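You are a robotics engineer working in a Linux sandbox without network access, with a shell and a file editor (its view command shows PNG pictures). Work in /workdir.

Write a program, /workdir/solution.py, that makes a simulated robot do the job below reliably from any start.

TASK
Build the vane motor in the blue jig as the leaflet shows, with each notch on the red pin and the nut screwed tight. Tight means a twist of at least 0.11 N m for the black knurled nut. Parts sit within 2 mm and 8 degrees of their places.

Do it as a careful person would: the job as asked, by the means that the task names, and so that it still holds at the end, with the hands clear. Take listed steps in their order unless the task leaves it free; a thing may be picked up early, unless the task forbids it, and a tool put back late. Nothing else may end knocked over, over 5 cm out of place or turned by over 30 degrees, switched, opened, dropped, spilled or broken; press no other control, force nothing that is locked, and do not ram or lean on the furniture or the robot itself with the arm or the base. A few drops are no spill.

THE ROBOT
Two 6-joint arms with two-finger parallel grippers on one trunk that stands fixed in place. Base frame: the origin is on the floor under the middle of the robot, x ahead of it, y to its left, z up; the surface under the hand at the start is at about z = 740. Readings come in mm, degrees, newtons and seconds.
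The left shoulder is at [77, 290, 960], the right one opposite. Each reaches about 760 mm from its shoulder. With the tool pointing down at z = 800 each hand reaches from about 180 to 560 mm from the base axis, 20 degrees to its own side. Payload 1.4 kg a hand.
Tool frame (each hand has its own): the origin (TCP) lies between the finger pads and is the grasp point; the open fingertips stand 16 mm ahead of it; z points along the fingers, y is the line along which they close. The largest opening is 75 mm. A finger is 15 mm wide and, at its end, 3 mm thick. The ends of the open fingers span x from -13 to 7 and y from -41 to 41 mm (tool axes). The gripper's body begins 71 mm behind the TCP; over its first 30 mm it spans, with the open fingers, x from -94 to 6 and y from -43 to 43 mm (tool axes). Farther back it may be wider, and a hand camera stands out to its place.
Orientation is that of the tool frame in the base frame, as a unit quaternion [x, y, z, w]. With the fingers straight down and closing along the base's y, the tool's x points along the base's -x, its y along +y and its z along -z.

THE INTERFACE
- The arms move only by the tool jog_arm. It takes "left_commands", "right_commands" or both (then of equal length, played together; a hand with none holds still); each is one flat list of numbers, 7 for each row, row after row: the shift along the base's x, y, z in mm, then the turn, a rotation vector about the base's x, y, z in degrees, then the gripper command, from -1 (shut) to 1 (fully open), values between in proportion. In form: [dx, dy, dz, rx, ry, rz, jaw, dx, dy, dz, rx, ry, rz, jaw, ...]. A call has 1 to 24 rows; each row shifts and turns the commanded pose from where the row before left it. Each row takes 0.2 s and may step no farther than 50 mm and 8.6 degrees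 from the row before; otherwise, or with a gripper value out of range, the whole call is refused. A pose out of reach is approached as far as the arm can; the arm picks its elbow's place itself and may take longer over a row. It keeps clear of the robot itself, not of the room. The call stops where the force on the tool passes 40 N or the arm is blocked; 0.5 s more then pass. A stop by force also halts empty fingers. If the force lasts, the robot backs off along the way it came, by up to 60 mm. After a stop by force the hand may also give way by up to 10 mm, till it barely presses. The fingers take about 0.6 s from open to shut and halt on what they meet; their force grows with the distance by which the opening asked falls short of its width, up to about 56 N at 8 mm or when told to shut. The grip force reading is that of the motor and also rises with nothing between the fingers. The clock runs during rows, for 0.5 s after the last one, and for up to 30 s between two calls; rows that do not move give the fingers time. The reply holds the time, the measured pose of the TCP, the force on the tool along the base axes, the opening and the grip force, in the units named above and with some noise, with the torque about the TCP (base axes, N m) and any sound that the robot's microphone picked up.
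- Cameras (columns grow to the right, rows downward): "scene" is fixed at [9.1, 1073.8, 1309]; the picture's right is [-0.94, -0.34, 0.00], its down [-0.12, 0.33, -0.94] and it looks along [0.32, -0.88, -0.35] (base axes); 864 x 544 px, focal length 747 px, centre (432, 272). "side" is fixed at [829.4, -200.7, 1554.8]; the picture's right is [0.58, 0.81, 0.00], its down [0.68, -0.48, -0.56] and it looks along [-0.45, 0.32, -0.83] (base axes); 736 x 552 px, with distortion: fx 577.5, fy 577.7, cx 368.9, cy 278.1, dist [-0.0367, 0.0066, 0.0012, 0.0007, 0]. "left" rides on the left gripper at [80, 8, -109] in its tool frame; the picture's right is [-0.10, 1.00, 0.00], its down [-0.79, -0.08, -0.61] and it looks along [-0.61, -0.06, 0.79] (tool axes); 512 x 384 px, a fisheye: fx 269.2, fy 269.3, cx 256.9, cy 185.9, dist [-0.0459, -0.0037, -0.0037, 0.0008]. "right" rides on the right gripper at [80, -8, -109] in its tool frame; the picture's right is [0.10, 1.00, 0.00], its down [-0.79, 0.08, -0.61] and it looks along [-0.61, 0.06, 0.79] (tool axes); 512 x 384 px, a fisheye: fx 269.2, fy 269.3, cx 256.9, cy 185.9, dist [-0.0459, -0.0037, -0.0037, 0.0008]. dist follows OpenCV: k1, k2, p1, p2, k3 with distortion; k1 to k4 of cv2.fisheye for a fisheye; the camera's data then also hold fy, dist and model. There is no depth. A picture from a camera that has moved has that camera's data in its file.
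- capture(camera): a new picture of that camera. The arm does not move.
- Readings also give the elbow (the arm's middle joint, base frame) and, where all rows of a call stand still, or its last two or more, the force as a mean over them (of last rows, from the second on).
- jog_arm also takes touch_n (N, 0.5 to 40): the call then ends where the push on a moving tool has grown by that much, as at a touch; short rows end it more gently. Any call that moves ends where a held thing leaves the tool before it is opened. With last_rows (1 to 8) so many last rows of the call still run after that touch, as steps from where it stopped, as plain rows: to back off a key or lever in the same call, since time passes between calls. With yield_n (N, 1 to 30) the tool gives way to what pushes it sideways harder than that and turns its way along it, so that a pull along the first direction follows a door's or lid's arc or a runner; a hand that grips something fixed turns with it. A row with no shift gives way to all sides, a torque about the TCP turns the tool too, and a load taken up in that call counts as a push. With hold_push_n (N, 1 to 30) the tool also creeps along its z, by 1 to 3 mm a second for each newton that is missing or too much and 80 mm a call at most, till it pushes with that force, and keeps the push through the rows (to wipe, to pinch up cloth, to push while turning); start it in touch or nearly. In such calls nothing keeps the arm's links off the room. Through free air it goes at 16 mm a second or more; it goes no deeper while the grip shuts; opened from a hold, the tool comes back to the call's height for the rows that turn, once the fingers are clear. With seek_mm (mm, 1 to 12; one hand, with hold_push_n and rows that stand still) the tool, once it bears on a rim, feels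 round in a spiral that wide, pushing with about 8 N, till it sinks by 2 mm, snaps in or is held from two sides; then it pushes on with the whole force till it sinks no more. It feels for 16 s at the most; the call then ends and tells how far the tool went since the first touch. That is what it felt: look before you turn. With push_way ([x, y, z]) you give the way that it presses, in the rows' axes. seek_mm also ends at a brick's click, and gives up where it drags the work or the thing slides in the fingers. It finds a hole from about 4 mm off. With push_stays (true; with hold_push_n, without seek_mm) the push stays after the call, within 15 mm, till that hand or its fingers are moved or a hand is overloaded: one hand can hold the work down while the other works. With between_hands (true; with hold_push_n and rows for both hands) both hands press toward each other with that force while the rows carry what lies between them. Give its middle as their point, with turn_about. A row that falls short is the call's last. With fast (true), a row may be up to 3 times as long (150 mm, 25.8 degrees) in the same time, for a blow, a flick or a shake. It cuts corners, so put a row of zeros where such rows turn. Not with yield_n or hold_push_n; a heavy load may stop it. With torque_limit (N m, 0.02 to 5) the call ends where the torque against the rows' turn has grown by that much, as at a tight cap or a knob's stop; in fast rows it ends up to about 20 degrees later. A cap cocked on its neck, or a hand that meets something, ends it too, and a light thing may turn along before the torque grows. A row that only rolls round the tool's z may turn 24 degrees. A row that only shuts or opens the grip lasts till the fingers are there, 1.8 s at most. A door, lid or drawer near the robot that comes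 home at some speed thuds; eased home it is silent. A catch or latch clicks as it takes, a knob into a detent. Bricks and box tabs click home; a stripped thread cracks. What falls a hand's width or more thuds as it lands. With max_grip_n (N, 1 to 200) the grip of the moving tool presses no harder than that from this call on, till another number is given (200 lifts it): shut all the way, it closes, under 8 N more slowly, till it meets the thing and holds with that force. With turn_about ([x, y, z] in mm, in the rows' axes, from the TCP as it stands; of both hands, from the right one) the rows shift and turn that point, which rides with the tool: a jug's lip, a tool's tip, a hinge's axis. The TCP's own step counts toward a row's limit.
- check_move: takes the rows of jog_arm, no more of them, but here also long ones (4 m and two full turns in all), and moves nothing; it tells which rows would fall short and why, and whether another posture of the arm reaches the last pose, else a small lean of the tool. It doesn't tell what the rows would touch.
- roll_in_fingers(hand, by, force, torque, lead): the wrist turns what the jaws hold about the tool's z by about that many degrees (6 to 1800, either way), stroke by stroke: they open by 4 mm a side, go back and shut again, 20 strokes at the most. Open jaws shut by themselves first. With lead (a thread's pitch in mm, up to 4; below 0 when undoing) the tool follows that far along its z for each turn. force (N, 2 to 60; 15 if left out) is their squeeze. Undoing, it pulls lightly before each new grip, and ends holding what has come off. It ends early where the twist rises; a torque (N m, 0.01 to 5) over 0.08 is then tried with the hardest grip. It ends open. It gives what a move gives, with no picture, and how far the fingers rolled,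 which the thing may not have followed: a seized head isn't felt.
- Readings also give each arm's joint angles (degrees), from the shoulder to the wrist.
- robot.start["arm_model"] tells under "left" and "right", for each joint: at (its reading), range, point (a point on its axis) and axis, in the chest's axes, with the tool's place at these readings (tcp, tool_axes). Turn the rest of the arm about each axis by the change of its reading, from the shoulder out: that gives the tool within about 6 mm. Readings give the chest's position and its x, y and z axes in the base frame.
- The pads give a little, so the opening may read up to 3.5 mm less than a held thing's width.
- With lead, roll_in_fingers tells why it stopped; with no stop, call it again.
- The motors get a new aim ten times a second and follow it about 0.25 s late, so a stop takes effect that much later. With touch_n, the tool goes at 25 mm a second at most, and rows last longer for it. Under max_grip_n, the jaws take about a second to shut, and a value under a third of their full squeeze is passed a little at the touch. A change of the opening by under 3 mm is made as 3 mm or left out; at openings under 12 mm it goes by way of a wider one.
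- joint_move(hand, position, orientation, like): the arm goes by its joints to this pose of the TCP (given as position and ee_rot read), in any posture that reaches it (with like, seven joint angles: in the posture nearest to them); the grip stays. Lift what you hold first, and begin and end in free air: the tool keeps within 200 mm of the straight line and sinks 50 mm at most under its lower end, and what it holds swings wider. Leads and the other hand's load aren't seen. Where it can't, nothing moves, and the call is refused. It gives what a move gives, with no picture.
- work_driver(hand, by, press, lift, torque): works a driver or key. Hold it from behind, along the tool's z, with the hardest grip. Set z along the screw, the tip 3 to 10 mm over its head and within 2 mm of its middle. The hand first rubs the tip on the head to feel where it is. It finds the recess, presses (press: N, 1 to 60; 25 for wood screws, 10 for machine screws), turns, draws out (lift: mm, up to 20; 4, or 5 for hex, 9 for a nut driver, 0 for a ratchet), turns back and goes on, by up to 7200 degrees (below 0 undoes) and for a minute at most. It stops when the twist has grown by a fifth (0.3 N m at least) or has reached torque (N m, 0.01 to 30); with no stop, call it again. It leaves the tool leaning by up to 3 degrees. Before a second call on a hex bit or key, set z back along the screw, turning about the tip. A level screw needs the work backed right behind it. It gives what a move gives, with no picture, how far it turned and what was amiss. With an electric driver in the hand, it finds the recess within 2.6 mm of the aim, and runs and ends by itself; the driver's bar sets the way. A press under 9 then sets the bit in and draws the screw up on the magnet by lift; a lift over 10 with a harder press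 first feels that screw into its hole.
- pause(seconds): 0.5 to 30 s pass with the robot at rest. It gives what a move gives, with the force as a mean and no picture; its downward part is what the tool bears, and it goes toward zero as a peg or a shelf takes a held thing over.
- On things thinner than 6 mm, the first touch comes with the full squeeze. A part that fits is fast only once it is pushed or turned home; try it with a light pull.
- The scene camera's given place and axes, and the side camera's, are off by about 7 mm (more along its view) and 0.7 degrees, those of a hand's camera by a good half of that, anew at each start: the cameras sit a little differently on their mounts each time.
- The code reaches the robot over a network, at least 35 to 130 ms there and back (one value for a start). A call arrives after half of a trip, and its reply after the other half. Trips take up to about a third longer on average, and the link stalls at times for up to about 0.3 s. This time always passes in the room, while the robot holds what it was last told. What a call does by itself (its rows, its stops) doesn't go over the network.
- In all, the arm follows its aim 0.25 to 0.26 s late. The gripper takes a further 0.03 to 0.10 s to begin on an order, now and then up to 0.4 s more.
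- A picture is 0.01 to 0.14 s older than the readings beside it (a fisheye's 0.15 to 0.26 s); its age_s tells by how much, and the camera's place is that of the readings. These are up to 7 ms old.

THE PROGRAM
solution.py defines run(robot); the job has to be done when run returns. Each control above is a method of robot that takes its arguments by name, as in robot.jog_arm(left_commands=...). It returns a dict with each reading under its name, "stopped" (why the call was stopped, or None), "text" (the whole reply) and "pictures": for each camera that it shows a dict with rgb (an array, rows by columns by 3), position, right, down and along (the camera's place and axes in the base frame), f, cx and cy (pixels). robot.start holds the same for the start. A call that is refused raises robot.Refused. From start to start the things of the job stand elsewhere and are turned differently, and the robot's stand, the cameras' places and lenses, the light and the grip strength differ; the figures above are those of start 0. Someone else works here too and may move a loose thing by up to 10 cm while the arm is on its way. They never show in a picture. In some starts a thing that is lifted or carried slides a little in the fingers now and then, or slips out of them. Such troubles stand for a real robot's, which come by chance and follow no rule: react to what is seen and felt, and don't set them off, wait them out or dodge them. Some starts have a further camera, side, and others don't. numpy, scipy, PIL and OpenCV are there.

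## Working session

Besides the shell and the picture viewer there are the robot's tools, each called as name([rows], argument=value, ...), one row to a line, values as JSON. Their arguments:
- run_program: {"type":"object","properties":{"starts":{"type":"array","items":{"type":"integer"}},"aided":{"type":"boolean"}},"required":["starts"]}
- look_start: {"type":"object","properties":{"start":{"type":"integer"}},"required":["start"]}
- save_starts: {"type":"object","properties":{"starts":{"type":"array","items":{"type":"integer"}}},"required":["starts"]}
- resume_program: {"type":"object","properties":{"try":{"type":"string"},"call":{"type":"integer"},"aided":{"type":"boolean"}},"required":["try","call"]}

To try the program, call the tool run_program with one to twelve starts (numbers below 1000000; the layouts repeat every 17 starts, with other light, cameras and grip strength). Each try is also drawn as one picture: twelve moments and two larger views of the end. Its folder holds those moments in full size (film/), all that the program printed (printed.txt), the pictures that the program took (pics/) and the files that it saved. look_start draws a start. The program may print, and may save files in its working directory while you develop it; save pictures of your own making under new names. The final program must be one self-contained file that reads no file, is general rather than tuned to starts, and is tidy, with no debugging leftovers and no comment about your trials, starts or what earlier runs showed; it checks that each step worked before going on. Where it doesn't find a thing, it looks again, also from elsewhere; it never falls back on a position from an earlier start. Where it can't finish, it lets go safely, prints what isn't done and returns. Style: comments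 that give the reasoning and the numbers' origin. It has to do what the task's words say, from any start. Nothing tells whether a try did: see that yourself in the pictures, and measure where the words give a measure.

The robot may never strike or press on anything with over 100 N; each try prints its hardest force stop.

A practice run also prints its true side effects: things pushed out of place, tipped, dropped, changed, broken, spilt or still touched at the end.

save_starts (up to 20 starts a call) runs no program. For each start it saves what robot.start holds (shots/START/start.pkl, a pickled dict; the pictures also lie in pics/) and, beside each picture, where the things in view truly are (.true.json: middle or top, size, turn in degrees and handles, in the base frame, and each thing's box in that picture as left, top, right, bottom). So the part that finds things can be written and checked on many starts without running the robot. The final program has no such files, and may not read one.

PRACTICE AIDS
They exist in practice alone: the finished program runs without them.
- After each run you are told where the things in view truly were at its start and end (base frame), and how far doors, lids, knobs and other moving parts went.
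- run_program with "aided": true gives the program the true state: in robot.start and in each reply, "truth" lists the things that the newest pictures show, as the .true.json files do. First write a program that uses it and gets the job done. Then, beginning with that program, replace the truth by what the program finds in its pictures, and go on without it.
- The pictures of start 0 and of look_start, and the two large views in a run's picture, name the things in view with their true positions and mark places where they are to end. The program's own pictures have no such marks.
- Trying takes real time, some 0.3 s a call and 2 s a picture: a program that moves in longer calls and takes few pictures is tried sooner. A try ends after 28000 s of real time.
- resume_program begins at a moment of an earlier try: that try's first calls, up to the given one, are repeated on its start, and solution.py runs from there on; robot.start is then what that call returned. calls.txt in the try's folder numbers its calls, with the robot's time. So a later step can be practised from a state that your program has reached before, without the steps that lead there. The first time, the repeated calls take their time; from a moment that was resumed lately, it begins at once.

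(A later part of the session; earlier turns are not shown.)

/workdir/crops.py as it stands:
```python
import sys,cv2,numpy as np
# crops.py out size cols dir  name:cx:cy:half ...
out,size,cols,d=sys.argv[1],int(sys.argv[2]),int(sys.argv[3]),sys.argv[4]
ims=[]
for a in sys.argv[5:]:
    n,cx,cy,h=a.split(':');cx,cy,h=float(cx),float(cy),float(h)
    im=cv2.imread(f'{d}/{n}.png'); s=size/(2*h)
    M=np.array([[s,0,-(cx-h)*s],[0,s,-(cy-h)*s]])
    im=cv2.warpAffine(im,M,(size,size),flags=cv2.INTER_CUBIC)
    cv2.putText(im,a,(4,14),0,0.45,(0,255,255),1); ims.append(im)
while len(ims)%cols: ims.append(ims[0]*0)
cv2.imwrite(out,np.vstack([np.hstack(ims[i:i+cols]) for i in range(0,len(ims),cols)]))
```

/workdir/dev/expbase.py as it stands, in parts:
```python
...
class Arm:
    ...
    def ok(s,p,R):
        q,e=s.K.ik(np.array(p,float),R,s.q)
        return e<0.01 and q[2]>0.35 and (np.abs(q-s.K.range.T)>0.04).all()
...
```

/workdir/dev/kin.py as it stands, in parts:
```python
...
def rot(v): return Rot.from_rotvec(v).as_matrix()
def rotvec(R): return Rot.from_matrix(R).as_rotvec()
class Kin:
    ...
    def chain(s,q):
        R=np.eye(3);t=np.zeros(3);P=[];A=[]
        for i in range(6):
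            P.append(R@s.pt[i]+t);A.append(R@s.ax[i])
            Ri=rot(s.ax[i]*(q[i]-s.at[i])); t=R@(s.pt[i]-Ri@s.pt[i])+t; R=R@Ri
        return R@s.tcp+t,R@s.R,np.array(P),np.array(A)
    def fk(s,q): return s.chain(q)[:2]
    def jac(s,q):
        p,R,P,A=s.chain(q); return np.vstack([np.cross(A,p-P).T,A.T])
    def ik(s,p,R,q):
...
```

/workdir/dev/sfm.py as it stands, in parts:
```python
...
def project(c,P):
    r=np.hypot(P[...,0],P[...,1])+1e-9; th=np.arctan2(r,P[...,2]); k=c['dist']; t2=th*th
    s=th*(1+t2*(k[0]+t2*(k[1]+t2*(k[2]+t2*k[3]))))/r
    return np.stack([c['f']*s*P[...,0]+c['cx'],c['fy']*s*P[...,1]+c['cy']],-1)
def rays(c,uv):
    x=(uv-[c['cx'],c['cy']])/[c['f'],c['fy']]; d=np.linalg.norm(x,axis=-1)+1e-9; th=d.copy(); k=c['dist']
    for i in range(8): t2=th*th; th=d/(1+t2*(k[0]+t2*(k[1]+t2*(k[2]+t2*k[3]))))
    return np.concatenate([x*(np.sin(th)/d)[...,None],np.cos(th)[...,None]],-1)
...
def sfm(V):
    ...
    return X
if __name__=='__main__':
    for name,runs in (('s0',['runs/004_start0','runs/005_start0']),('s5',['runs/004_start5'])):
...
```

```bash
cd /workdir; cat > dev/t4.py <<'E'
import pickle,sys; sys.path.insert(0,'dev')
from sfm import *
for name in ('s0','s5'):
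    st,V,X=pickle.load(open(f'dev/sfm_{name}.pkl','rb')); K=Kin(st,'left')
    V=[c for c in V if c['n']>45]
    Rc=Rot.from_matrix([c['Rt'].T@c['R'] for c in V]).mean().as_matrix(); tc=np.mean([c['Rt'].T@(c['t']-c['p']) for c in V],0)
    print('mount',tc,Rc.T, 'spread',np.std([c['Rt'].T@(c['t']-c['p']) for c in V],0))
    for c in V:
        Rt=c['R']@Rc.T; c['q'],e=K.ik(c['t']-Rt@tc,Rt,c['q'])
        p,R,P,A=K.chain(c['q'])
        ms=[(1.5,(P[1]+P[2])/2,1),(1.0,(P[2]+P[3])/2,2),(0.45,P[4],3),(0.4,P[5],4),(0.8,P[5]+R[:,2]*45,5)]
        c['tau']=np.array([sum(m*np.cross(x-P[j],[0,0,-9.81e-3])@A[j] for m,x,l in ms if l>=j) for j in range(6)])
    tau=np.array([c['tau'] for c in V]); Q=np.array([c['q'] for c in V]); lag=np.degrees(np.array([c['qc'] for c in V])-Q)
    print('tau mean',tau.mean(0),'sd',tau.std(0))
    def res(x,use,full=False):
        G=rot(x[:3]*.01);out=[];jr=[]
        for c,lg in zip(V,lag):
            d=x[13:19]+use[0]*x[19:25]*c['tau']+use[1]*x[25:31]*np.tanh(lg/0.15)+use[2]*x[31:37]*(c['q']-Q.mean(0))+use[3]*x[37:43]*np.tanh(c['tau']/0.05)
            q=c['q']+np.radians(d); p,R=K.fk(q)
            t=p+R@(tc+x[7:10]); Rm=R@Rc@rot(np.radians(x[10:13]))
            ts=G@(c['ts']-[400,100,900])*(1+x[6]*.01)+[400,100,900]+x[3:6]; Rs=G@c['Rs']
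            w=rotvec(Rs@Rm.T); out.append(np.r_[ts-t,np.degrees(w)*3])
            if full: jr.append(np.degrees(np.linalg.solve(K.jac(q),np.r_[ts-t+np.cross(w,p-t),w])))
        if full: return np.array(out),np.array(jr)
        return np.r_[np.ravel(out),x[7:10]/10,x[10:13]/1,x[13:]/10]
    for use in ((0,0,0,0),(1,0,0,0),(1,1,0,0),(1,1,0,1),(1,1,1,1)):
        s=least_squares(res,np.zeros(43),args=(use,),loss='soft_l1'); x=s.x; o,jr=res(x,use,True)
        print(name,use,'rms',np.sqrt((o**2).mean(0))/[1,1,1,3,3,3],'joint res',np.median(np.abs(jr),0)*1.48)
        print('   eye',x[7:13],'off',x[13:19],'\n   comp',x[19:25],'play',x[25:31],'gain',x[31:37],'gplay',x[37:43])
E
time python3 dev/t4.py
```

```text
mount [  80.05    7.49 -108.59] [[-0.1   1.   -0.  ]
 [-0.79 -0.08 -0.61]
 [-0.61 -0.06  0.79]] spread [0.46 0.36 0.19]
tau mean [ 0.   10.24  5.34  0.32  0.01 -0.  ] sd [0.   1.97 0.39 0.37 0.1  0.  ]
s0 (0, 0, 0, 0) rms [0.61 0.84 0.65 0.12 0.19 0.16] joint res [0.19 0.15 0.22 0.29 0.14 0.09]
   eye [ 1.83 -1.78 -2.68  0.2  -0.    0.02] off [-1.97  1.14  0.57  1.69 -0.81  2.02] 
   comp [0. 0. 0. 0. 0. 0.] play [0. 0. 0. 0. 0. 0.] gain [0. 0. 0. 0. 0. 0.] gplay [0. 0. 0. 0. 0. 0.]
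s0 (1, 0, 0, 0) rms [0.57 0.82 0.52 0.07 0.11 0.15] joint res [0.18 0.09 0.2  0.18 0.08 0.09]
   eye [ 1.75 -1.78 -1.24  0.12  0.01  0.03] off [-1.51  0.53  0.77  1.99 -0.8   2.03] 
   comp [-0.    0.05 -0.06  0.46  0.99 -0.  ] play [0. 0. 0. 0. 0. 0.] gain [0. 0. 0. 0. 0. 0.] gplay [0. 0. 0. 0. 0. 0.]
s0 (1, 1, 0, 0) rms [0.56 0.82 0.49 0.07 0.12 0.15] joint res [0.18 0.1  0.19 0.2  0.08 0.09]
   eye [ 1.76 -1.81 -1.48  0.12  0.01  0.03] off [-1.68  0.5   0.85  2.03 -0.84  2.04] 
   comp [ 0.    0.05 -0.08  0.45  1.    0.  ] play [-0.04 -0.04 -0.02 -0.03  0.   -0.03] gain [0. 0. 0. 0. 0. 0.] gplay [0. 0. 0. 0. 0. 0.]
s0 (1, 1, 0, 1) rms [0.53 0.82 0.5  0.07 0.11 0.15] joint res [0.19 0.1  0.2  0.2  0.05 0.09]
   eye [ 1.78 -1.82 -1.49  0.13  0.01  0.04] off [-2.42  0.26  0.42  1.93 -0.84  2.03] 
   comp [-0.    0.05 -0.07  0.38  0.33 -0.  ] play [-0.04 -0.04 -0.02 -0.01 -0.   -0.03] gain [-0.  0.  0.  0. -0.  0.] gplay [-0.    0.26  0.42  0.11  0.11 -0.  ]
s0 (1, 1, 1, 1) rms [0.52 0.79 0.48 0.07 0.09 0.14] joint res [0.17 0.08 0.15 0.15 0.04 0.07]
   eye [ 1.76 -1.78 -0.98  0.15  0.01  0.04] off [-1.83  0.96 -0.3   2.05 -0.84  2.05] 
   comp [ 0.   -0.07  0.15  0.19  0.23 -0.  ] play [-0.04 -0.04 -0.02 -0.02 -0.01 -0.  ] gain [-0.21  0.99  0.19 -0.12 -0.09 -0.04] gplay [ 0.    0.96 -0.3   0.11  0.1   0.  ]
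mount [  79.82    8.03 -108.63] [[-0.1   1.    0.  ]
 [-0.79 -0.08 -0.61]
 [-0.61 -0.06  0.79]] spread [0.42 0.48 0.17]
tau mean [ 0.    8.92  5.24  0.2   0.01 -0.  ] sd [0.   1.91 0.28 0.21 0.1  0.  ]
s5 (0, 0, 0, 0) rms [0.39 0.76 0.66 0.13 0.19 0.14] joint res [0.18 0.14 0.15 0.31 0.16 0.07]
   eye [ 0.11 -0.1  -3.22 -0.34  0.2   0.14] off [-1.02  0.54  0.73  2.    0.11  1.9 ] 
   comp [0. 0. 0. 0. 0. 0.] play [0. 0. 0. 0. 0. 0.] gain [0. 0. 0. 0. 0. 0.] gplay [0. 0. 0. 0. 0. 0.]
s5 (1, 0, 0, 0) rms [0.32 0.73 0.42 0.05 0.09 0.14] joint res [0.17 0.11 0.14 0.13 0.05 0.07]
   eye [ 0.13 -0.07 -0.62 -0.42  0.21  0.14] off [-1.22  0.26  0.97  2.28  0.13  1.91] 
   comp [ 0.    0.03 -0.1   1.01  1.4   0.  ] play [0. 0. 0. 0. 0. 0.] gain [0. 0. 0. 0. 0. 0.] gplay [0. 0. 0. 0. 0. 0.]
s5 (1, 1, 0, 0) rms [0.31 0.69 0.36 0.06 0.1  0.13] joint res [0.15 0.09 0.14 0.13 0.05 0.07]
   eye [ 0.17 -0.06 -0.76 -0.41  0.21  0.14] off [-1.24  0.2   1.04  2.3   0.16  1.96] 
   comp [ 0.    0.04 -0.11  0.99  1.41  0.  ] play [-0.11 -0.06 -0.02 -0.03 -0.01 -0.03] gain [0. 0. 0. 0. 0. 0.] gplay [0. 0. 0. 0. 0. 0.]
s5 (1, 1, 0, 1) rms [0.31 0.69 0.37 0.05 0.1  0.13] joint res [0.15 0.09 0.14 0.13 0.05 0.07]
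   eye [ 0.16 -0.06 -0.74 -0.41  0.21  0.14] off [-1.14  0.1   0.52  2.3   0.16  1.96] 
   comp [-0.    0.04 -0.11  1.01  1.02  0.  ] play [-0.11 -0.06 -0.02 -0.03 -0.   -0.03] gain [ 0.  0.  0.  0. -0. -0.] gplay [ 0.    0.1   0.52 -0.01  0.06  0.03]
s5 (1, 1, 1, 1) rms [0.3  0.68 0.36 0.05 0.08 0.12] joint res [0.12 0.05 0.12 0.11 0.04 0.07]
   eye [ 0.35  0.01 -0.35 -0.41  0.21  0.13] off [-1.01  0.26  0.02  2.69  0.17  1.97] 
   comp [-0.    0.03 -0.03  0.92  0.78 -0.  ] play [-0.11 -0.04  0.01  0.02 -0.   -0.01] gain [-0.18  0.4   0.38  0.06 -0.22  0.01] gplay [-0.    0.26  0.02  0.01  0.05  0.02]
real	1m6.654s
user	1m20.211s
sys	0m0.208s
```

```bash
cd /workdir
cat > dev/t5.py <<'E'
import pickle,sys; sys.path.insert(0,'dev')
from sfm import *
np.set_printoptions(precision=4)
for s in range(0,17,3):
    st=pickle.load(open(f'shots/{s}/start.pkl','rb'))
    for h in('left','right'):
        c=st['pictures'][h]; R=Kin(st,h).R; p=Kin(st,h).tcp
        print(s,h,np.round(R.T@(c['position']-p),1),R.T@c['right'],R.T@c['along'],c['f'],c['cx'],c['cy'],c['dist'])
ims=[]
for s,h,y in((2,'left',41),(6,'left',41),(10,'right',-41),(4,'right',-41)):
    st=pickle.load(open(f'shots/{s}/start.pkl','rb')); c=st['pictures']['scene']; K=Kin(st,h)
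    gx,gz=np.meshgrid(np.arange(-130,110,.5),np.arange(-170,40,.5))
    X=np.stack([gx,gx*0+y,gz],-1)@K.R.T+K.tcp
    P=(X-c['position'])@np.array([c['right'],c['down'],c['along']]).T
    uv=(P[...,:2]/P[...,2:]*c['f']+[c['cx'],c['cy']]).astype(np.float32)
    im=cv2.remap(c['rgb'],uv[...,0],uv[...,1],2)[:,:,::-1]; im=(255*(im/255.)**0.6).astype(np.uint8).copy()
    for v in range(-120,110,20): im[::4,int((v+130)*2)]=(0,255,255) if v else (0,0,255)
    for v in range(-160,40,20): im[int((v+170)*2),::4]=(0,255,255) if v else (0,0,255)
    ims.append(im)
cv2.imwrite('pics/a.png',np.hstack(ims))
E
python3 dev/t5.py; python3 crops.py pics/b.png 800 2 runs/005_start0/pics 054_left:256:250:170 173_left:256:250:170; python3 -c "
import cv2,numpy as np
im=cv2.imread('pics/b.png');cv2.imwrite('pics/b.png',(255*(im/255.)**0.55).astype(np.uint8)[100:700])"
```

```text
0 left [  79.8    7.2 -108.7] [-0.0966  0.9953 -0.0023] [-0.6104 -0.0574  0.79  ] 269.2 256.9 185.9 [-0.0459 -0.0037 -0.0037  0.0008]
0 right [  80.1   -7.9 -110.1] [ 0.0987  0.9951 -0.0019] [-0.6103  0.0621  0.7898] 269.2 256.9 185.9 [-0.0459 -0.0037 -0.0037  0.0008]
3 left [  80.3    7.2 -108.6] [-0.0985  0.9951  0.0007] [-0.6098 -0.061   0.7902] 269.2 256.9 185.9 [-0.0459 -0.0037 -0.0037  0.0008]
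3 right [  80.1   -7.9 -110.1] [0.0965 0.9953 0.0006] [-0.61    0.0587  0.7903] 269.2 256.9 185.9 [-0.0459 -0.0037 -0.0037  0.0008]
6 left [  79.8    7.1 -107.1] [-0.0967  0.9953  0.0001] [-0.6085 -0.0592  0.7913] 269.2 256.9 185.9 [-0.0459 -0.0037 -0.0037  0.0008]
6 right [  80.2   -7.9 -110.6] [ 0.0983  0.9951 -0.0003] [-0.6087  0.0603  0.791 ] 269.2 256.9 185.9 [-0.0459 -0.0037 -0.0037  0.0008]
9 left [  80.7    7.6 -108.6] [-0.0962  0.9954 -0.0001] [-0.6098 -0.0589  0.7903] 269.2 256.9 185.9 [-0.0459 -0.0037 -0.0037  0.0008]
9 right [  78.2   -7.7 -107.8] [0.0986 0.9951 0.0002] [-0.6096  0.0603  0.7904] 269.2 256.9 185.9 [-0.0459 -0.0037 -0.0037  0.0008]
12 left [  80.1    8.4 -108.7] [-0.096   0.9954  0.0005] [-0.6092 -0.059   0.7908] 269.2 256.9 185.9 [-0.0459 -0.0037 -0.0037  0.0008]
12 right [  80.2   -7.9 -110.1] [0.0989 0.9951 0.0002] [-0.6092  0.0604  0.7907] 269.2 256.9 185.9 [-0.0459 -0.0037 -0.0037  0.0008]
15 left [  79.6    8.2 -108.8] [-0.0959  0.9954  0.0006] [-0.6095 -0.0592  0.7906] 269.2 256.9 185.9 [-0.0459 -0.0037 -0.0037  0.0008]
15 right [  80.1   -7.8 -110.1] [0.0988 0.9951 0.0004] [-0.6093  0.0602  0.7906] 269.2 256.9 185.9 [-0.0459 -0.0037 -0.0037  0.0008]
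```

View /workdir/pics/a.png

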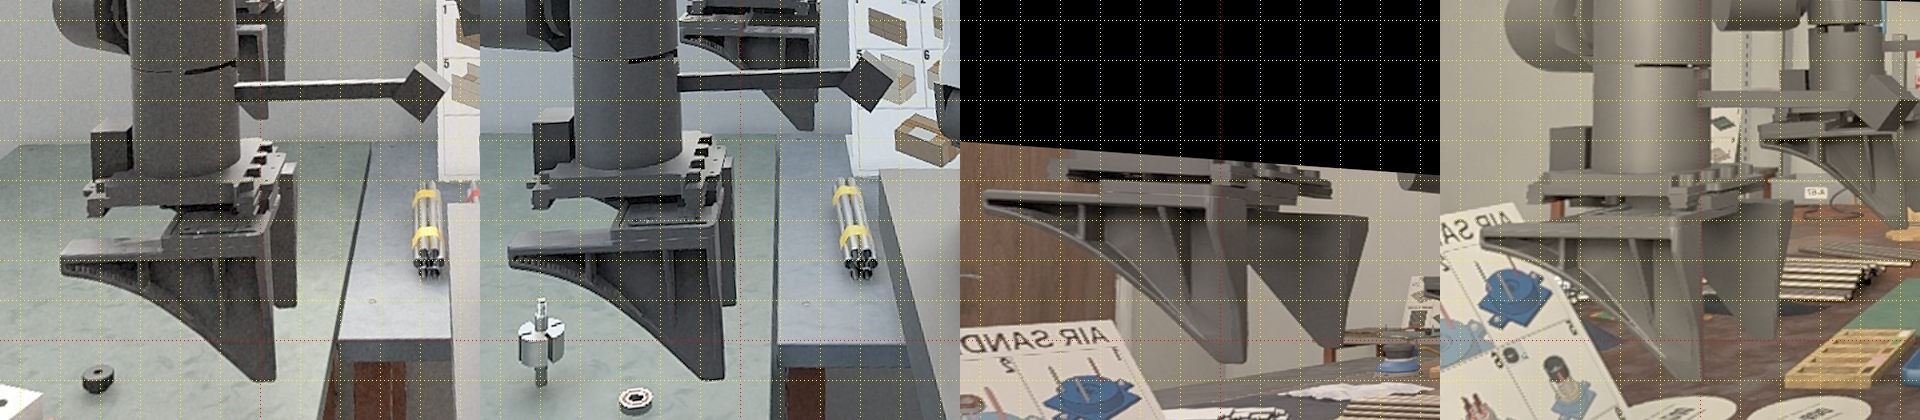

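View /workdir/pics/b.png

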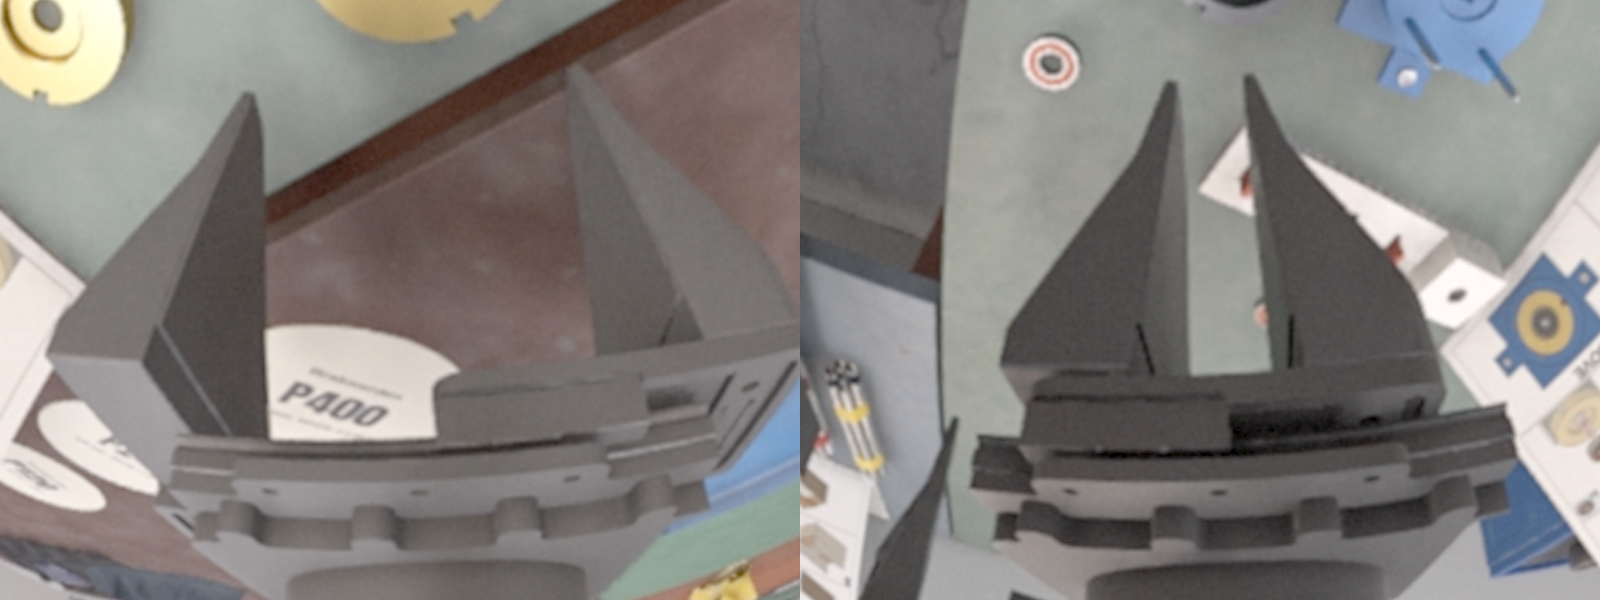

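```bash
cd /workdir
cat > dev/t6.py <<'E'
import pickle,sys; sys.path.insert(0,'dev')
from sfm import *
T={'s0':[(451,224),(552,177)],'s5':[(238,113),(324,98)]}
for name in ('s0','s5'):
    st,V,X=pickle.load(open(f'dev/sfm_{name}.pkl','rb')); K=Kin(st,'left')
    V=[c for c in V if c['n']>28]
    Rc=Rot.from_matrix([c['Rt'].T@c['R'] for c in V]).mean().as_matrix(); tc=np.mean([c['Rt'].T@(c['t']-c['p']) for c in V],0)
    for c in V: Rt=c['R']@Rc.T; c['q'],e=K.ik(c['t']-Rt@tc,Rt,c['q'])
    def res(x):
        G=rot(x[:3]*.01);out=[]
        for c in V:
            p,R=K.fk(c['q']+np.radians(x[13:19])); t=p+R@(tc+x[7:10]); Rm=R@Rc@rot(np.radians(x[10:13]))
            c['tg']=G@(c['ts']-[400,100,900])*(1+x[6]*.01)+[400,100,900]+x[3:6]; c['Rg']=G@c['Rs']
            out.append(np.r_[c['tg']-t,np.degrees(rotvec(c['Rg']@Rm.T))*3])
        return np.r_[np.ravel(out),x[7:10]/10,x[10:13],x[13]*10,x[14:]/10]
    x=least_squares(res,np.zeros(19),loss='soft_l1').x; res(x)
    pickle.dump((st,V),open(f'dev/g_{name}.pkl','wb'))
    if name=='s0':
        out=[]
        for z in (744,762):
            gy,gx=np.meshgrid(np.arange(260,20,-1/3.),np.arange(600,340,-1/3.)); ims=[]
            for c in V:
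                if c['tg'][2]>1030: continue
                P=(np.stack([gx,gy,gx*0+z],-1)-c['tg'])@c['Rg']; uv=project(c,P).astype(np.float32)
                im=cv2.remap(c['rgb'],uv[...,0],uv[...,1],1).astype(np.float32); im[(uv[...,1]>150)|(uv[...,1]<0)|(np.abs(uv[...,0]-256)>190)]=np.nan; ims.append(im.astype(np.float16))
            m=np.nan_to_num(np.nanmedian(np.array(ims[::2],np.float32),0)).astype(np.uint8)[:,:,::-1].copy()
            m[::60,::6]=255; m[::6,::60]=255; out.append(m)
        cv2.imwrite('pics/a.png',np.hstack(out))
E
time python3 dev/t6.py 2>&1 | tail -3
```

```text
real	0m22.748s
user	0m20.015s
sys	0m3.223s
```

View /workdir/pics/a.png

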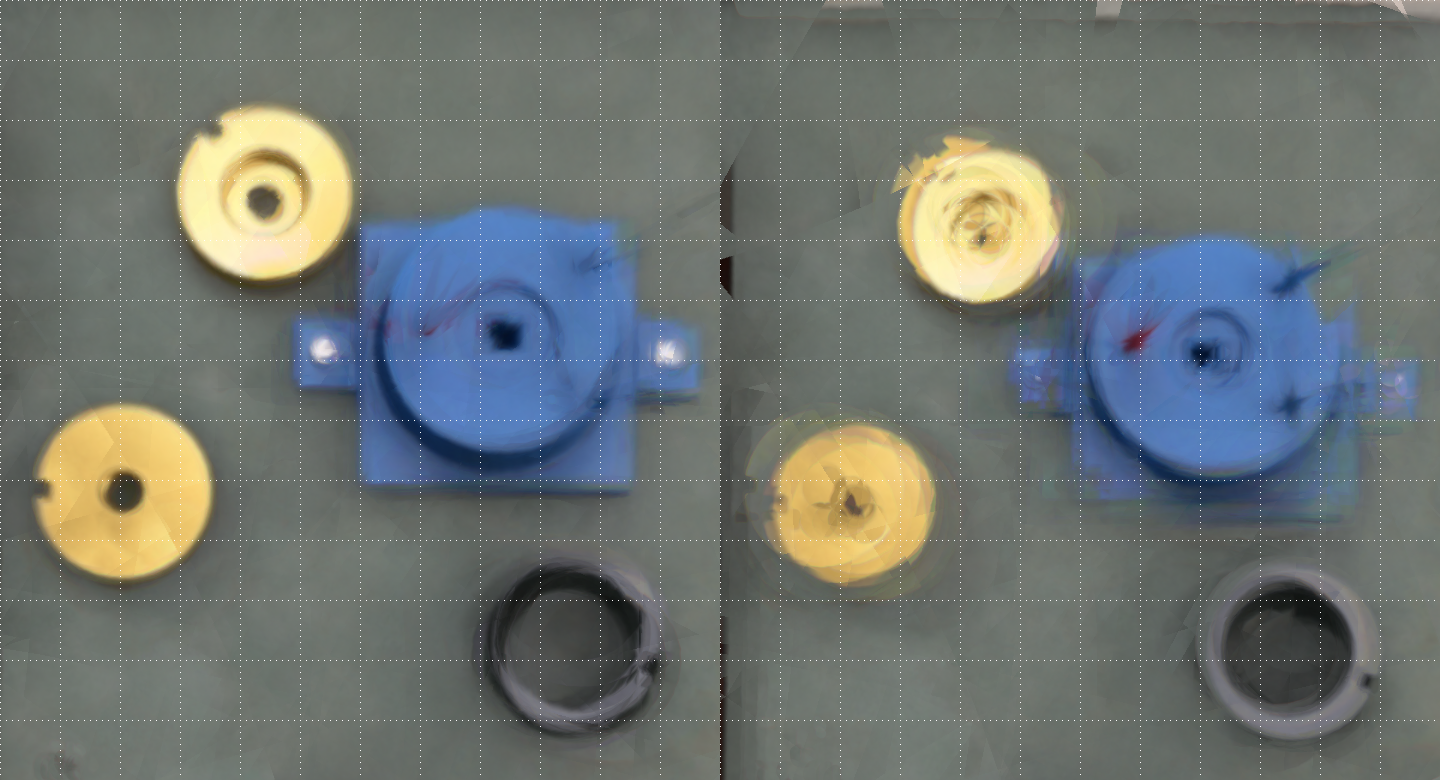

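```bash
cd /workdir; cat > dev/eng.py <<'E'
import numpy as np, cv2
from scipy.spatial.transform import Rotation as Rot
def rot(v): return Rot.from_rotvec(v).as_matrix()
def rz(d): return rot([0,0,np.radians(d)])
def disc(r,z0,z1,x=0,y=0,mode='add',n=None): return dict(r=r,z0=z0,z1=z1,x=x,y=y,mode=mode,n=n or int(r*2*np.pi/1.6)+4)
def block(a,b,z0,z1,x=0,y=0,mode='add',n=None): return dict(a=a/2,b=b/2,z0=z0,z1=z1,x=x,y=y,mode=mode,n=n or (int(a/1.6)+1,int(b/1.6)+1))
class Shape:
    def __init__(s,prisms,like=None):
        s.prisms=prisms; P=[];T=[];N=[];M=[];ID=[];s.rods=[]
        for k,p in enumerate(prisms):
            if 'r' in p:
                a=(np.arange(p['n'])+.5)*2*np.pi/p['n']; n=np.c_[np.cos(a),np.sin(a)]; xy=n*p['r']
            else:
                u,v=[(np.arange(m)+.5)/m*2-1 for m in p['n']]
                xy=np.r_[np.c_[u,u*0+1],np.c_[u,u*0-1],np.c_[v*0+1,v],np.c_[v*0-1,v]]; n=np.where(np.abs(xy)==1,xy,0); xy=xy*[p['a'],p['b']]
            for j,z in enumerate((p['z0'],p['z1'])):
                P.append(np.c_[xy+[p['x'],p['y']],np.full(len(xy),z)]); N.append(np.c_[n,0*n[:,0]]); M.append(np.tile([0,0,1.],(len(n),1))); ID.append(np.full(len(n),k*4+j))
            nz=like.nz[k] if like else int((p['z1']-p['z0'])/1.8); s.__dict__.setdefault('nz',[]).append(nz)
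            zs=p['z0']+(np.arange(nz)+.5)/max(nz,1)*(p['z1']-p['z0'])
            if 'a' in p and nz>2:
                for sx in(1,-1):
                    for sy in (1,-1):
                        P.append(np.c_[zs*0+p['x']+sx*p['a'],zs*0+p['y']+sy*p['b'],zs]); N.append(np.tile([1.,0,0],(nz,1))); M.append(np.tile([0,1.,0],(nz,1))); ID.append(np.full(nz,k*4+2))
            elif 'r' in p and p['mode']=='add' and nz>2: s.rods.append((k,p,zs))
        P,N,M,ID=map(np.concatenate,(P,N,M,ID))
        if like: keep=like.keep
        else:
            cnt=sum(s.inside(P+.05*(a*N+b*M)).astype(int) for a in(1,-1) for b in (1,-1))
            paint=np.array([p['mode']=='paint' for p in prisms])[ID//4]
            keep=(cnt%2==1)|(paint&(ID%4==1))
        s.keep=keep; s.P,s.T,s.ID=P[keep],np.cross(M,N)[keep],ID[keep]
    def inside(s,X):
        x,y,z=X[...,0],X[...,1],X[...,2]; out=np.zeros(x.shape,bool)
        for p in s.prisms:
            if p['mode']=='paint': continue
            m=(z>p['z0'])&(z<p['z1'])
            m&=((x-p['x'])**2+(y-p['y'])**2<p['r']**2) if 'r' in p else (np.abs(x-p['x'])<p['a'])&(np.abs(y-p['y'])<p['b'])
            out=out|m if p['mode']=='add' else out&~m
        return out
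    def edges(s,eye):
        P,T,ID=[s.P],[s.T],[s.ID]
        for k,p,zs in s.rods:
            d=eye[:2]-[p['x'],p['y']]; a0=np.arctan2(d[1],d[0]); da=np.arccos(min(1,p['r']/np.hypot(*d)))
            for a in(a0+da,a0-da):
                P.append(np.c_[zs*0+p['x']+p['r']*np.cos(a),zs*0+p['y']+p['r']*np.sin(a),zs]); T.append(np.tile([0,0,1.],(len(zs),1))); ID.append(np.full(len(zs),k*4+3))
        return map(np.concatenate,(P,T,ID))
    def visible(s,P,eye):
        d=eye-P; d/=np.linalg.norm(d,axis=1)[:,None]
        return ~s.inside(P[:,None]+d[:,None]*np.r_[.3,1,np.arange(2,80,1.7)][:,None]).any(1)
def project(c,P):
    r=np.hypot(P[...,0],P[...,1])+1e-9; th=np.arctan2(r,P[...,2]); k=c['dist']; t2=th*th
    s=th*(1+t2*(k[0]+t2*(k[1]+t2*(k[2]+t2*k[3]))))/r
    return np.stack([c['f']*s*P[...,0]+c['cx'],c['fy']*s*P[...,1]+c['cy']],-1)
def peaks(img,uv,n,L):
    d=np.arange(-L-1,L+1.01,.5); t=n[:,::-1]*[1,-1]
    pr=0
    for o in(-1,0,1):
        g=(uv[:,None]+n[:,None]*d[:,None]+t[:,None]*o).astype(np.float32)
        pr=pr+cv2.remap(img,g[...,0],g[...,1],cv2.INTER_CUBIC)/3
    df=pr[:,3:]-pr[:,:-3]; G=np.linalg.norm(df,axis=2)/1.5; d=(d[3:]+d[:-3])/2
    a,b,c=G[:,:-2],G[:,1:-1],G[:,2:]; pk=(b>a)&(b>=c)
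    D=d[1:-1]+np.where(pk,.25*(a-c)/np.minimum(a-2*b+c,-1e-6),0)
    return D,np.where(pk,b,0),np.sign(df.sum(2))[:,1:-1]
E
cat > dev/geo.py <<'E'
import pickle,sys; sys.path.insert(0,'dev')
from eng import *
import scipy.sparse as sp, scipy.sparse.linalg
np.set_printoptions(linewidth=200,suppress=True,precision=2)
D=dict(jb=90,jbh=4,jl=136,jlw=24,jlh=4,jsx=57,jsr=4.5,jsh=7,jr=40,jh=22,jpr=14.5,jpz=18,jq=9,rpx=27,rpr=2.3,rph=64,spx=-15.8,spy=27.4,spr=2,sph=64,
 pr=29,ph=10,phr=6.5,pnx=24.3,pnw=5.5,ppr=14.5,ppz=6,
 cr=29,ch=24,cbr=22.5,cbx=-2,cnx=24.3,cnw=5.5,
 br=14,bh=8,bbr=6.5,bo=12,bi=8.5,
 rr=20,rz0=26,rz1=50,rsw=5,rsx=9,rs1=6,rs1z=62,rs2=4,rs2z=76,rq=8.5,
 nr=13.5,nh=16,nz=7,nr2=10,nbr=4,
 hl=192,hw=40,hh=12,hbl=48,hbw=48,hbh=33,hvx=-81,hvp=34,vw=10,vt=4,vh=27,hhr=6.5)
import os
if os.path.exists('dev/dims.pkl') and 'new' not in sys.argv: D.update(pickle.load(open('dev/dims.pkl','rb')))
def prisms(kind,d):
    g=type('o',(),d)
    if kind=='jig': return [block(g.jb,g.jb,0,g.jbh,n=(45,45)),block(g.jl,g.jlw,0,g.jlh,n=(70,12)),disc(g.jsr,3,g.jsh,g.jsx,n=16),disc(g.jsr,3,g.jsh,-g.jsx,n=16),disc(g.jr,g.jbh,g.jh,n=120),disc(g.jpr,g.jpz,g.jh+0,mode='cut',n=56),block(g.jq,g.jq,2,g.jpz,mode='cut',n=(5,5)),
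        disc(g.rpr,g.jh,g.rph,g.rpx,n=4),disc(g.spr,g.jh,g.sph,g.spx,g.spy,n=4),disc(g.spr,g.jh,g.sph,g.spx,-g.spy,n=4)]
    if kind in('lo','up'): return [disc(g.pr,0,g.ph,n=100),disc(g.phr,0,g.ph,mode='cut',n=28),block(8,g.pnw,0,g.ph,g.pnx+4,mode='cut',n=(6,4))]+([disc(g.ppr,g.ppz,g.ph,mode='cut',n=56)] if kind=='up' else [])
    if kind=='cyl': return [disc(g.cr,0,g.ch,n=100),disc(g.cbr,0,g.ch,g.cbx,mode='cut',n=80),block(8,g.cnw,0,g.ch,g.cnx+4,mode='cut',n=(6,4))]
    if kind=='bear': return [disc(g.br,0,g.bh,n=56),disc(g.bbr,0,g.bh,mode='cut',n=28),disc(g.bo,0,g.bh,mode='paint',n=48),disc(g.bi,0,g.bh,mode='paint',n=36)]
    if kind=='rotor': return [disc(g.rr,g.rz0,g.rz1,n=80)]+[block(*((14,g.rsw) if s[0] else (g.rsw,14)),g.rz0,g.rz1,s[0]*(g.rsx+7),s[1]*(g.rsx+7),mode='cut',n=(9,3) if s[0] else (3,9)) for s in((1,0),(-1,0),(0,1),(0,-1))]+[disc(g.rs1,g.rz1,g.rs1z,n=24),disc(g.rs2,g.rs1z,g.rs2z,n=16),block(g.rq,g.rq,0,14,n=(5,5)),disc(g.rs1,14,g.rz0,n=24)]
    if kind=='nut': return [disc(g.nr,g.nz,g.nh,n=56),disc(g.nr2,0,g.nz,n=40),disc(g.nbr,0,g.nh,mode='cut',n=16)]
    if kind=='hold': return [block(g.hl,g.hw,0,g.hh,n=(90,20)),block(g.hbl,g.hbw,0,g.hbh,g.hl/2-g.hbl/2,n=(24,24)),disc(g.hhr,10,g.hbh,g.hl/2-g.hbl/2,mode='cut',n=24)]+[block(g.vt,g.vw,g.hh,g.vh,g.hvx+k*g.hvp,n=(2,6)) for k in range(4)]
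OBJ={'s0':[('jig',497,100,90),('lo',451,224,89),('up',552,177,39),('cyl',399,74,249),('bear',331,-7,0),('bear',503,-141,0),('rotor',322,137,2),('nut',581,-177,0),('hold',522,-52,-12)],
 's5':[('jig',400,99,90),('lo',238,113,75),('up',324,98,271),('cyl',466,198,216),('bear',287,-116,0),('bear',279,-53,0),('rotor',460,-118,55),('nut',421,-213,0),('hold',433,-17,14)]}
GM=np.zeros((384,512),np.uint8); cv2.fillPoly(GM,[np.array([[188,155],[203,155],[206,300],[265,300],[265,276],[335,270],[324,143],[338,143],[440,262],[420,320],[380,384],[160,384],[100,278]])],1); GM=cv2.dilate(GM,np.ones((9,9),np.uint8))
yy,xx=np.mgrid[:384,:512]; GM[(np.hypot(xx-256,yy-188)>262)|(yy<5)|(xx<5)|(xx>506)]=1
def measure(c,S,o,L):
    R=rz(o[2]); t=np.array([o[0],o[1],740]); eye=R.T@(c['tg']-t)
    if np.linalg.norm(eye)>330: return None
    P,T,ID=S.edges(eye); W=lambda X:(X@R.T+t-c['tg'])@c['Rg']
    uv=project(c,W(P)); tv=project(c,W(P+.1*T))-uv; ln=np.linalg.norm(tv,axis=1)+1e-9; n=tv[:,::-1]*[1,-1]/ln[:,None]
    i=np.round(uv).astype(int); ok=(i[:,0]>=0)&(i[:,0]<512)&(i[:,1]>=0)&(i[:,1]<384); ok[ok]=GM[i[ok,1],i[ok,0]]==0
    if c['w']<70: ok&=uv[:,1]<140
    if ok.sum()<20: return None
    ok[ok]=S.visible(P[ok],eye); k=np.where(ok)[0]
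    dd=uv[k][None]-uv[k][:,None]; dn=np.abs((dd*n[k][:,None]).sum(2)); dt=np.abs(dd[...,0]*n[k][:,None,1]-dd[...,1]*n[k][:,None,0])
    k=k[~((dn<2.8)&(dn>.7)&(dt<1.6)).any(1)&(ln[k]>.04)]
    if len(k)<10: return None
    Dp,G,sg=peaks(c['img'],uv[k],n[k],L); sc=np.where(G>4,G/(G+10),0)*np.exp(-Dp**2/(L*.6)**2/2); j=sc.argmax(1); a=np.arange(len(k)); g=sc[a,j]>0.05
    k=k[g]; return dict(k=k,uv=uv[k]+n[k]*Dp[a,j][g,None],n=n[k],G=G[a,j][g],sg=sg[a,j][g],ID=ID[k],eye=eye)
def load(name):
    st,V=pickle.load(open(f'dev/g_{name}.pkl','rb'))
    for c in V: c['img']=c['rgb'].astype(np.float32)
    return V
def gauge(V,O):
    # coarse similarity from yellow blobs
    from sfm import rays
    C=[]
    for o in O[1:3]:
        x=np.array([o[1]-10,o[2],745.])
        for tol in(25,12,6):
            A=np.zeros((3,3));b=np.zeros(3)
            for c in V:
                im=c['img']; m=((im[...,0]>im[...,2]*1.25)&(im[...,1]>im[...,2]*1.2)&(im[...,1]>70)).astype(np.uint8)
                for ct in cv2.findContours(m,cv2.RETR_EXTERNAL,cv2.CHAIN_APPROX_NONE)[0]:
                    if len(ct)<100: continue
                    e=cv2.fitEllipse(ct)
                    if abs(cv2.contourArea(ct)/(np.pi*e[1][0]*e[1][1]/4)-1)>.04: continue
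                    d=c['Rg']@rays(c,np.array(e[0])); M=np.eye(3)-np.outer(d,d)
                    if np.linalg.norm(M@(x-c['tg']))<tol: A+=M;b+=M@c['tg']
            x=np.linalg.solve(A,b)
        C.append(x)
    C=np.array(C); T=np.array([[o[1],o[2],748] for o in O[1:3]]); an=lambda A:np.degrees(np.arctan2(*(A[1]-A[0])[1::-1]))
    R=rz(an(T)-an(C)); print('gauge',C,an(T)-an(C))
    for c in V: c['tg']=R@(c['tg']-C.mean(0))+T.mean(0); c['Rg']=R@c['Rg']
if __name__=='__main__':
    if 'new' in sys.argv:
        W={}
        for name in OBJ:
            V=load(name); gauge(V,OBJ[name]); W[name]=(V,[list(map(float,o[1:])) for o in OBJ[name]])
        for name in OBJ:   # jig by search
            V,O=W[name]; S=Shape(prisms('jig',D)); best=(0,)
            for dx in range(-15,16,5):
              for dy in range(-15,16,5):
                for da in range(-18,19,6):
                    o=[O[0][0]+dx,O[0][1]+dy,90+da]; P=S.P[(S.ID//4<2)&(S.ID%4==1)]; P=np.r_[P*[.93,.93,1],P*[1.07,1.07,1]]@rz(o[2]).T+[o[0],o[1],740]; s=0
                    for c in V[::3]:
                        i=np.round(project(c,(P-c['tg'])@c['Rg'])).astype(int); col=c['img'][i[:,1].clip(0,383),i[:,0].clip(0,511)]; b=col[:,2]>1.4*col[:,0]; s+=b[:len(b)//2].sum()-b[len(b)//2:].sum()
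                    best=max(best,(s,o))
            O[0]=list(best[1]); print(best)
        sched=[6,6,5,5,4,4,3,3,3,2,2]
    else:
        W=pickle.load(open('dev/geoW.pkl','rb')); sched=[4,3,3,2,2,2]
        for a in sys.argv[1:]:
            if '=' in a: D[a.split('=')[0]]=float(a.split('=')[1])
    keys=list(D); FIX=dict(ph=10,ch=24,bh=8,rs2z=76,nh=16,rph=64,sph=64,jlh=D['jbh']); bloom=0
    kinds=sorted({o[0] for o in OBJ['s0']})
    for L in sched:
        D['jlh']=D['jbh']
        S={k:Shape(prisms(k,D)) for k in kinds}; dS={}
        for k in kinds:
            dS[k]=[(j,Shape(prisms(k,{**D,key:D[key]+.01,**({'jlh':D['jlh']+.01} if key=='jbh' else {})}),S[k])) for j,key in enumerate(keys) if key not in FIX and prisms(k,{**D,key:D[key]+.01})!=S[k].prisms]
        rows=[];cols=[];vals=[];rhs=[];N=0;off=len(keys)+1;pw=[np.full(len(keys),1/1.),[1]];pr=[np.zeros(off)];idx={};allr={}
        for name,(V,O) in W.items():
            oo=off; off+=3*len(O); vo=off; off+=6*len(V); idx[name]=(oo,vo)
            for o,t in zip(O,OBJ[name]):
                w=0.05 if t[0]=='jig' else 10; pw.append([w,w,3]); pr.append([t[1]-o[0],t[2]-o[1],0])
            pw.append(np.tile([1,1,1,200,200,200],len(V))); pr.append(np.zeros(6*len(V)))
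            for vi,c in enumerate(V):
                for oi,(o,t) in enumerate(zip(O,OBJ[name])):
                    m=measure(c,S[t[0]],o,L)
                    if m is None or len(m['k'])<8: continue
                    P=list(S[t[0]].edges(m['eye']))[0][m['k']]; R=rz(o[2]); X=P@R.T+[o[0],o[1],740]; Pc=(X-c['tg'])@c['Rg']; u=project(c,Pc)
                    Jp=np.stack([((project(c,Pc+d*.01)-u)*m['n']).sum(1)/.01 for d in np.eye(3)],1)@c['Rg'].T
                    bl=-m['sg']*np.minimum(m['G']/40,1.5)
                    e=((m['uv']-u)*m['n']).sum(1)-bloom*bl; w=np.sqrt(m['G']/(m['G']+15)/(1+(e/(L*.2))**2)); allr.setdefault(t[0],[]).append(e)
                    J=[(vo+6*vi+a,-Jp[:,a]) for a in range(3)]+[(vo+6*vi+3+a,np.cross(Jp,X-c['tg'])[:,a]) for a in range(3)]+[(oo+3*oi+a,Jp[:,a]) for a in range(2)]+[(oo+3*oi+2,np.cross(P@R.T,Jp)[:,2]*np.pi/180),(len(keys),bl)]
                    for j,S2 in dS[t[0]]: J.append((j,(((list(S2.edges(m['eye']))[0][m['k']]-P)/.01)@R.T*Jp).sum(1)))
                    for j,v in J: rows.append(N+np.arange(len(e)));cols.append(np.full(len(e),j));vals.append(v*w)
                    rhs.append(e*w);N+=len(e)
        J=sp.csr_matrix((np.concatenate(vals),(np.concatenate(rows),np.concatenate(cols))),(N,off)); pw=np.concatenate(pw)**2
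        d=sp.linalg.spsolve((J.T@J+sp.diags(pw)).tocsc(),J.T@np.concatenate(rhs)+pw*np.concatenate(pr))
        for j,k in enumerate(keys): D[k]+=d[j]
        bloom+=d[len(keys)]
        for name,(V,O) in W.items():
            oo,vo=idx[name]
            for i,o in enumerate(O): o[:]=np.array(o)+d[oo+3*i:oo+3*i+3]
            for i,c in enumerate(V): c['tg']=c['tg']+d[vo+6*i:vo+6*i+3]; c['Rg']=rot(d[vo+6*i+3:vo+6*i+6])@c['Rg']
        print(L,N,'bloom %.2f'%bloom,{k:round(float(np.median(np.abs(np.concatenate(v)))),2) for k,v in allr.items()},flush=True)
    print({k:round(float(v),2) for k,v in D.items()})
    for name,(V,O) in W.items(): print(np.array(O).T)
    pickle.dump(D,open('dev/dims.pkl','wb')); pickle.dump(W,open('dev/geoW.pkl','wb'))
E
time python3 dev/geo.py new
```

```text
gauge [[436.67 218.99 739.39]
 [538.31 171.06 736.61]] 0.2906718262407324
gauge [[223.29 111.51 745.88]
 [309.03  97.   744.73]] -0.2886268284733813
(np.int64(2702), [502.0, 100.0, 90])
(np.int64(1599), [400.0, 99.0, 90])
6 72893 bloom 0.06 {'jig': 0.83, 'lo': 0.6, 'cyl': 0.8, 'rotor': 1.27, 'hold': 1.05, 'bear': 1.77, 'up': 0.37, 'nut': 0.51}
6 72800 bloom 0.10 {'jig': 0.38, 'lo': 0.26, 'cyl': 0.28, 'rotor': 0.54, 'hold': 0.53, 'bear': 1.46, 'up': 0.3, 'nut': 0.28}
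5 72691 bloom 0.11 {'jig': 0.28, 'lo': 0.2, 'cyl': 0.17, 'rotor': 0.3, 'hold': 0.39, 'bear': 0.74, 'up': 0.27, 'nut': 0.42}
5 72257 bloom 0.12 {'jig': 0.25, 'lo': 0.17, 'cyl': 0.14, 'rotor': 0.25, 'hold': 0.34, 'bear': 0.47, 'up': 0.25, 'nut': 0.46}
4 71491 bloom 0.13 {'jig': 0.24, 'lo': 0.16, 'cyl': 0.13, 'rotor': 0.23, 'hold': 0.27, 'bear': 0.3, 'up': 0.23, 'nut': 0.47}
4 71886 bloom 0.13 {'jig': 0.23, 'lo': 0.15, 'cyl': 0.12, 'rotor': 0.23, 'hold': 0.2, 'bear': 0.24, 'up': 0.21, 'nut': 0.43}
3 70958 bloom 0.14 {'jig': 0.22, 'lo': 0.14, 'cyl': 0.12, 'rotor': 0.22, 'hold': 0.16, 'bear': 0.21, 'up': 0.2, 'nut': 0.4}
3 71171 bloom 0.15 {'jig': 0.21, 'lo': 0.13, 'cyl': 0.12, 'rotor': 0.22, 'hold': 0.15, 'bear': 0.19, 'up': 0.18, 'nut': 0.33}
3 70901 bloom 0.15 {'jig': 0.21, 'lo': 0.13, 'cyl': 0.11, 'rotor': 0.22, 'hold': 0.14, 'bear': 0.2, 'up': 0.16, 'nut': 0.3}
2 70254 bloom 0.16 {'jig': 0.2, 'lo': 0.13, 'cyl': 0.11, 'rotor': 0.21, 'hold': 0.14, 'bear': 0.17, 'up': 0.14, 'nut': 0.26}
2 70321 bloom 0.16 {'jig': 0.2, 'lo': 0.12, 'cyl': 0.11, 'rotor': 0.21, 'hold': 0.14, 'bear': 0.18, 'up': 0.14, 'nut': 0.2}
{'jb': 88.96, 'jbh': 5.32, 'jl': 132.76, 'jlw': 22.74, 'jlh': 5.3, 'jsx': 56.96, 'jsr': 4.15, 'jsh': 7.38, 'jr': 39.67, 'jh': 23.65, 'jpr': 15.6, 'jpz': 19.32, 'jq': 9.49, 'rpx': 27.73, 'rpr': 2.3, 'rph': 64.0, 'spx': -21.0, 'spy': 22.83, 'spr': 0.99, 'sph': 64.0, 'pr': 29.01, 'ph': 10.0, 'phr': 7.0, 'pnx': 24.62, 'pnw': 6.05, 'ppr': 13.82, 'ppz': 5.37, 'cr': 28.97, 'ch': 24.0, 'cbr': 22.38, 'cbx': -2.01, 'cnx': 24.55, 'cnw': 6.16, 'br': 13.31, 'bh': 8.0, 'bbr': 7.04, 'bo': 12.01, 'bi': 8.56, 'rr': 19.73, 'rz0': 26.25, 'rz1': 49.51, 'rsw': 4.78, 'rsx': 9.19, 'rs1': 5.93, 'rs1z': 57.42, 'rs2': 3.48, 'rs2z': 76.0, 'rq': 7.94, 'nr': 13.4, 'nh': 16.0, 'nz': 5.32, 'nr2': 11.21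, 'nbr': 3.63, 'hl': 191.74, 'hw': 47.87, 'hh': 10.58, 'hbl': 47.88, 'hbw': 47.63, 'hbh': 32.58, 'hvx': -80.0, 'hvp': 33.95, 'vw': 10.09, 'vt': 3.95, 'vh': 26.92, 'hhr': 6.46}
[[ 499.98  451.    552.09  399.03  331.    502.99  322.16  580.99  521.79]
 [  99.67  224.18  177.14   73.99   -7.09 -140.99  136.83 -176.98  -52.08]
 [  90.04   88.51   39.18  248.8     0.     -0.      1.84    0.    -11.83]]
[[ 400.13  238.02  323.94  465.97  287.01  279.    459.99  421.    433.1 ]
 [  99.61  113.09   97.95  197.96 -115.99  -52.99 -117.99 -213.    -17.04]
 [  89.94   75.1   271.36  215.62   -0.      0.     55.17    0.     14.19]]
real	0m55.578s
user	0m53.759s
sys	0m2.009s
```

```bash
cd /workdir; cat > dev/ov.py <<'E'
import sys; sys.path.insert(0,'dev')
from geo import *
W=pickle.load(open('dev/geoW.pkl','rb')); ims=[]
for a in sys.argv[1:]:
    name,oi,rank=a.split(':'); V,O=W[name]; o=O[int(oi)]; kind=OBJ[name][int(oi)][0]; S=Shape(prisms(kind,D)); R=rz(o[2]); t=np.array([o[0],o[1],740])
    cand=[]
    for c in V:
        P,T,ID=S.edges(R.T@(c['tg']-t)); uv=project(c,(P@R.T+t-c['tg'])@c['Rg'])
        if uv.min()>3 and uv[:,0].max()<505 and uv[:,1].max()<(160 if kind not in('nut','hold') else 270): cand.append((np.linalg.norm(c['tg']-t),id(c),c))
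    c=sorted(cand)[int(rank)][2]; eye=R.T@(c['tg']-t); P,T,ID=S.edges(eye); P=P[S.visible(P,eye)]; uv=project(c,(P@R.T+t-c['tg'])@c['Rg'])
    lo,hi=uv.min(0),uv.max(0); h=(hi-lo).max()/2+5; m=(lo+hi)/2; s=600/(2*h); M=np.array([[s,0,-(m[0]-h)*s],[0,s,-(m[1]-h)*s]])
    im=cv2.warpAffine(c['rgb'][:,:,::-1].copy(),M,(600,600),flags=cv2.INTER_CUBIC)
    for u in uv: cv2.circle(im,tuple(np.round(M@np.r_[u,1]).astype(int).tolist()),1,(0,255,0),-1)
    ims.append(im)
while len(ims)%3: ims.append(ims[0]*0)
cv2.imwrite('pics/a.png',np.vstack([np.hstack(ims[i:i+3]) for i in range(0,len(ims),3)]))
E
python3 dev/ov.py s0:0:1 s0:0:4 s0:0:6 s0:6:0 s0:2:0 s0:4:0
```

```text
(no output)
```

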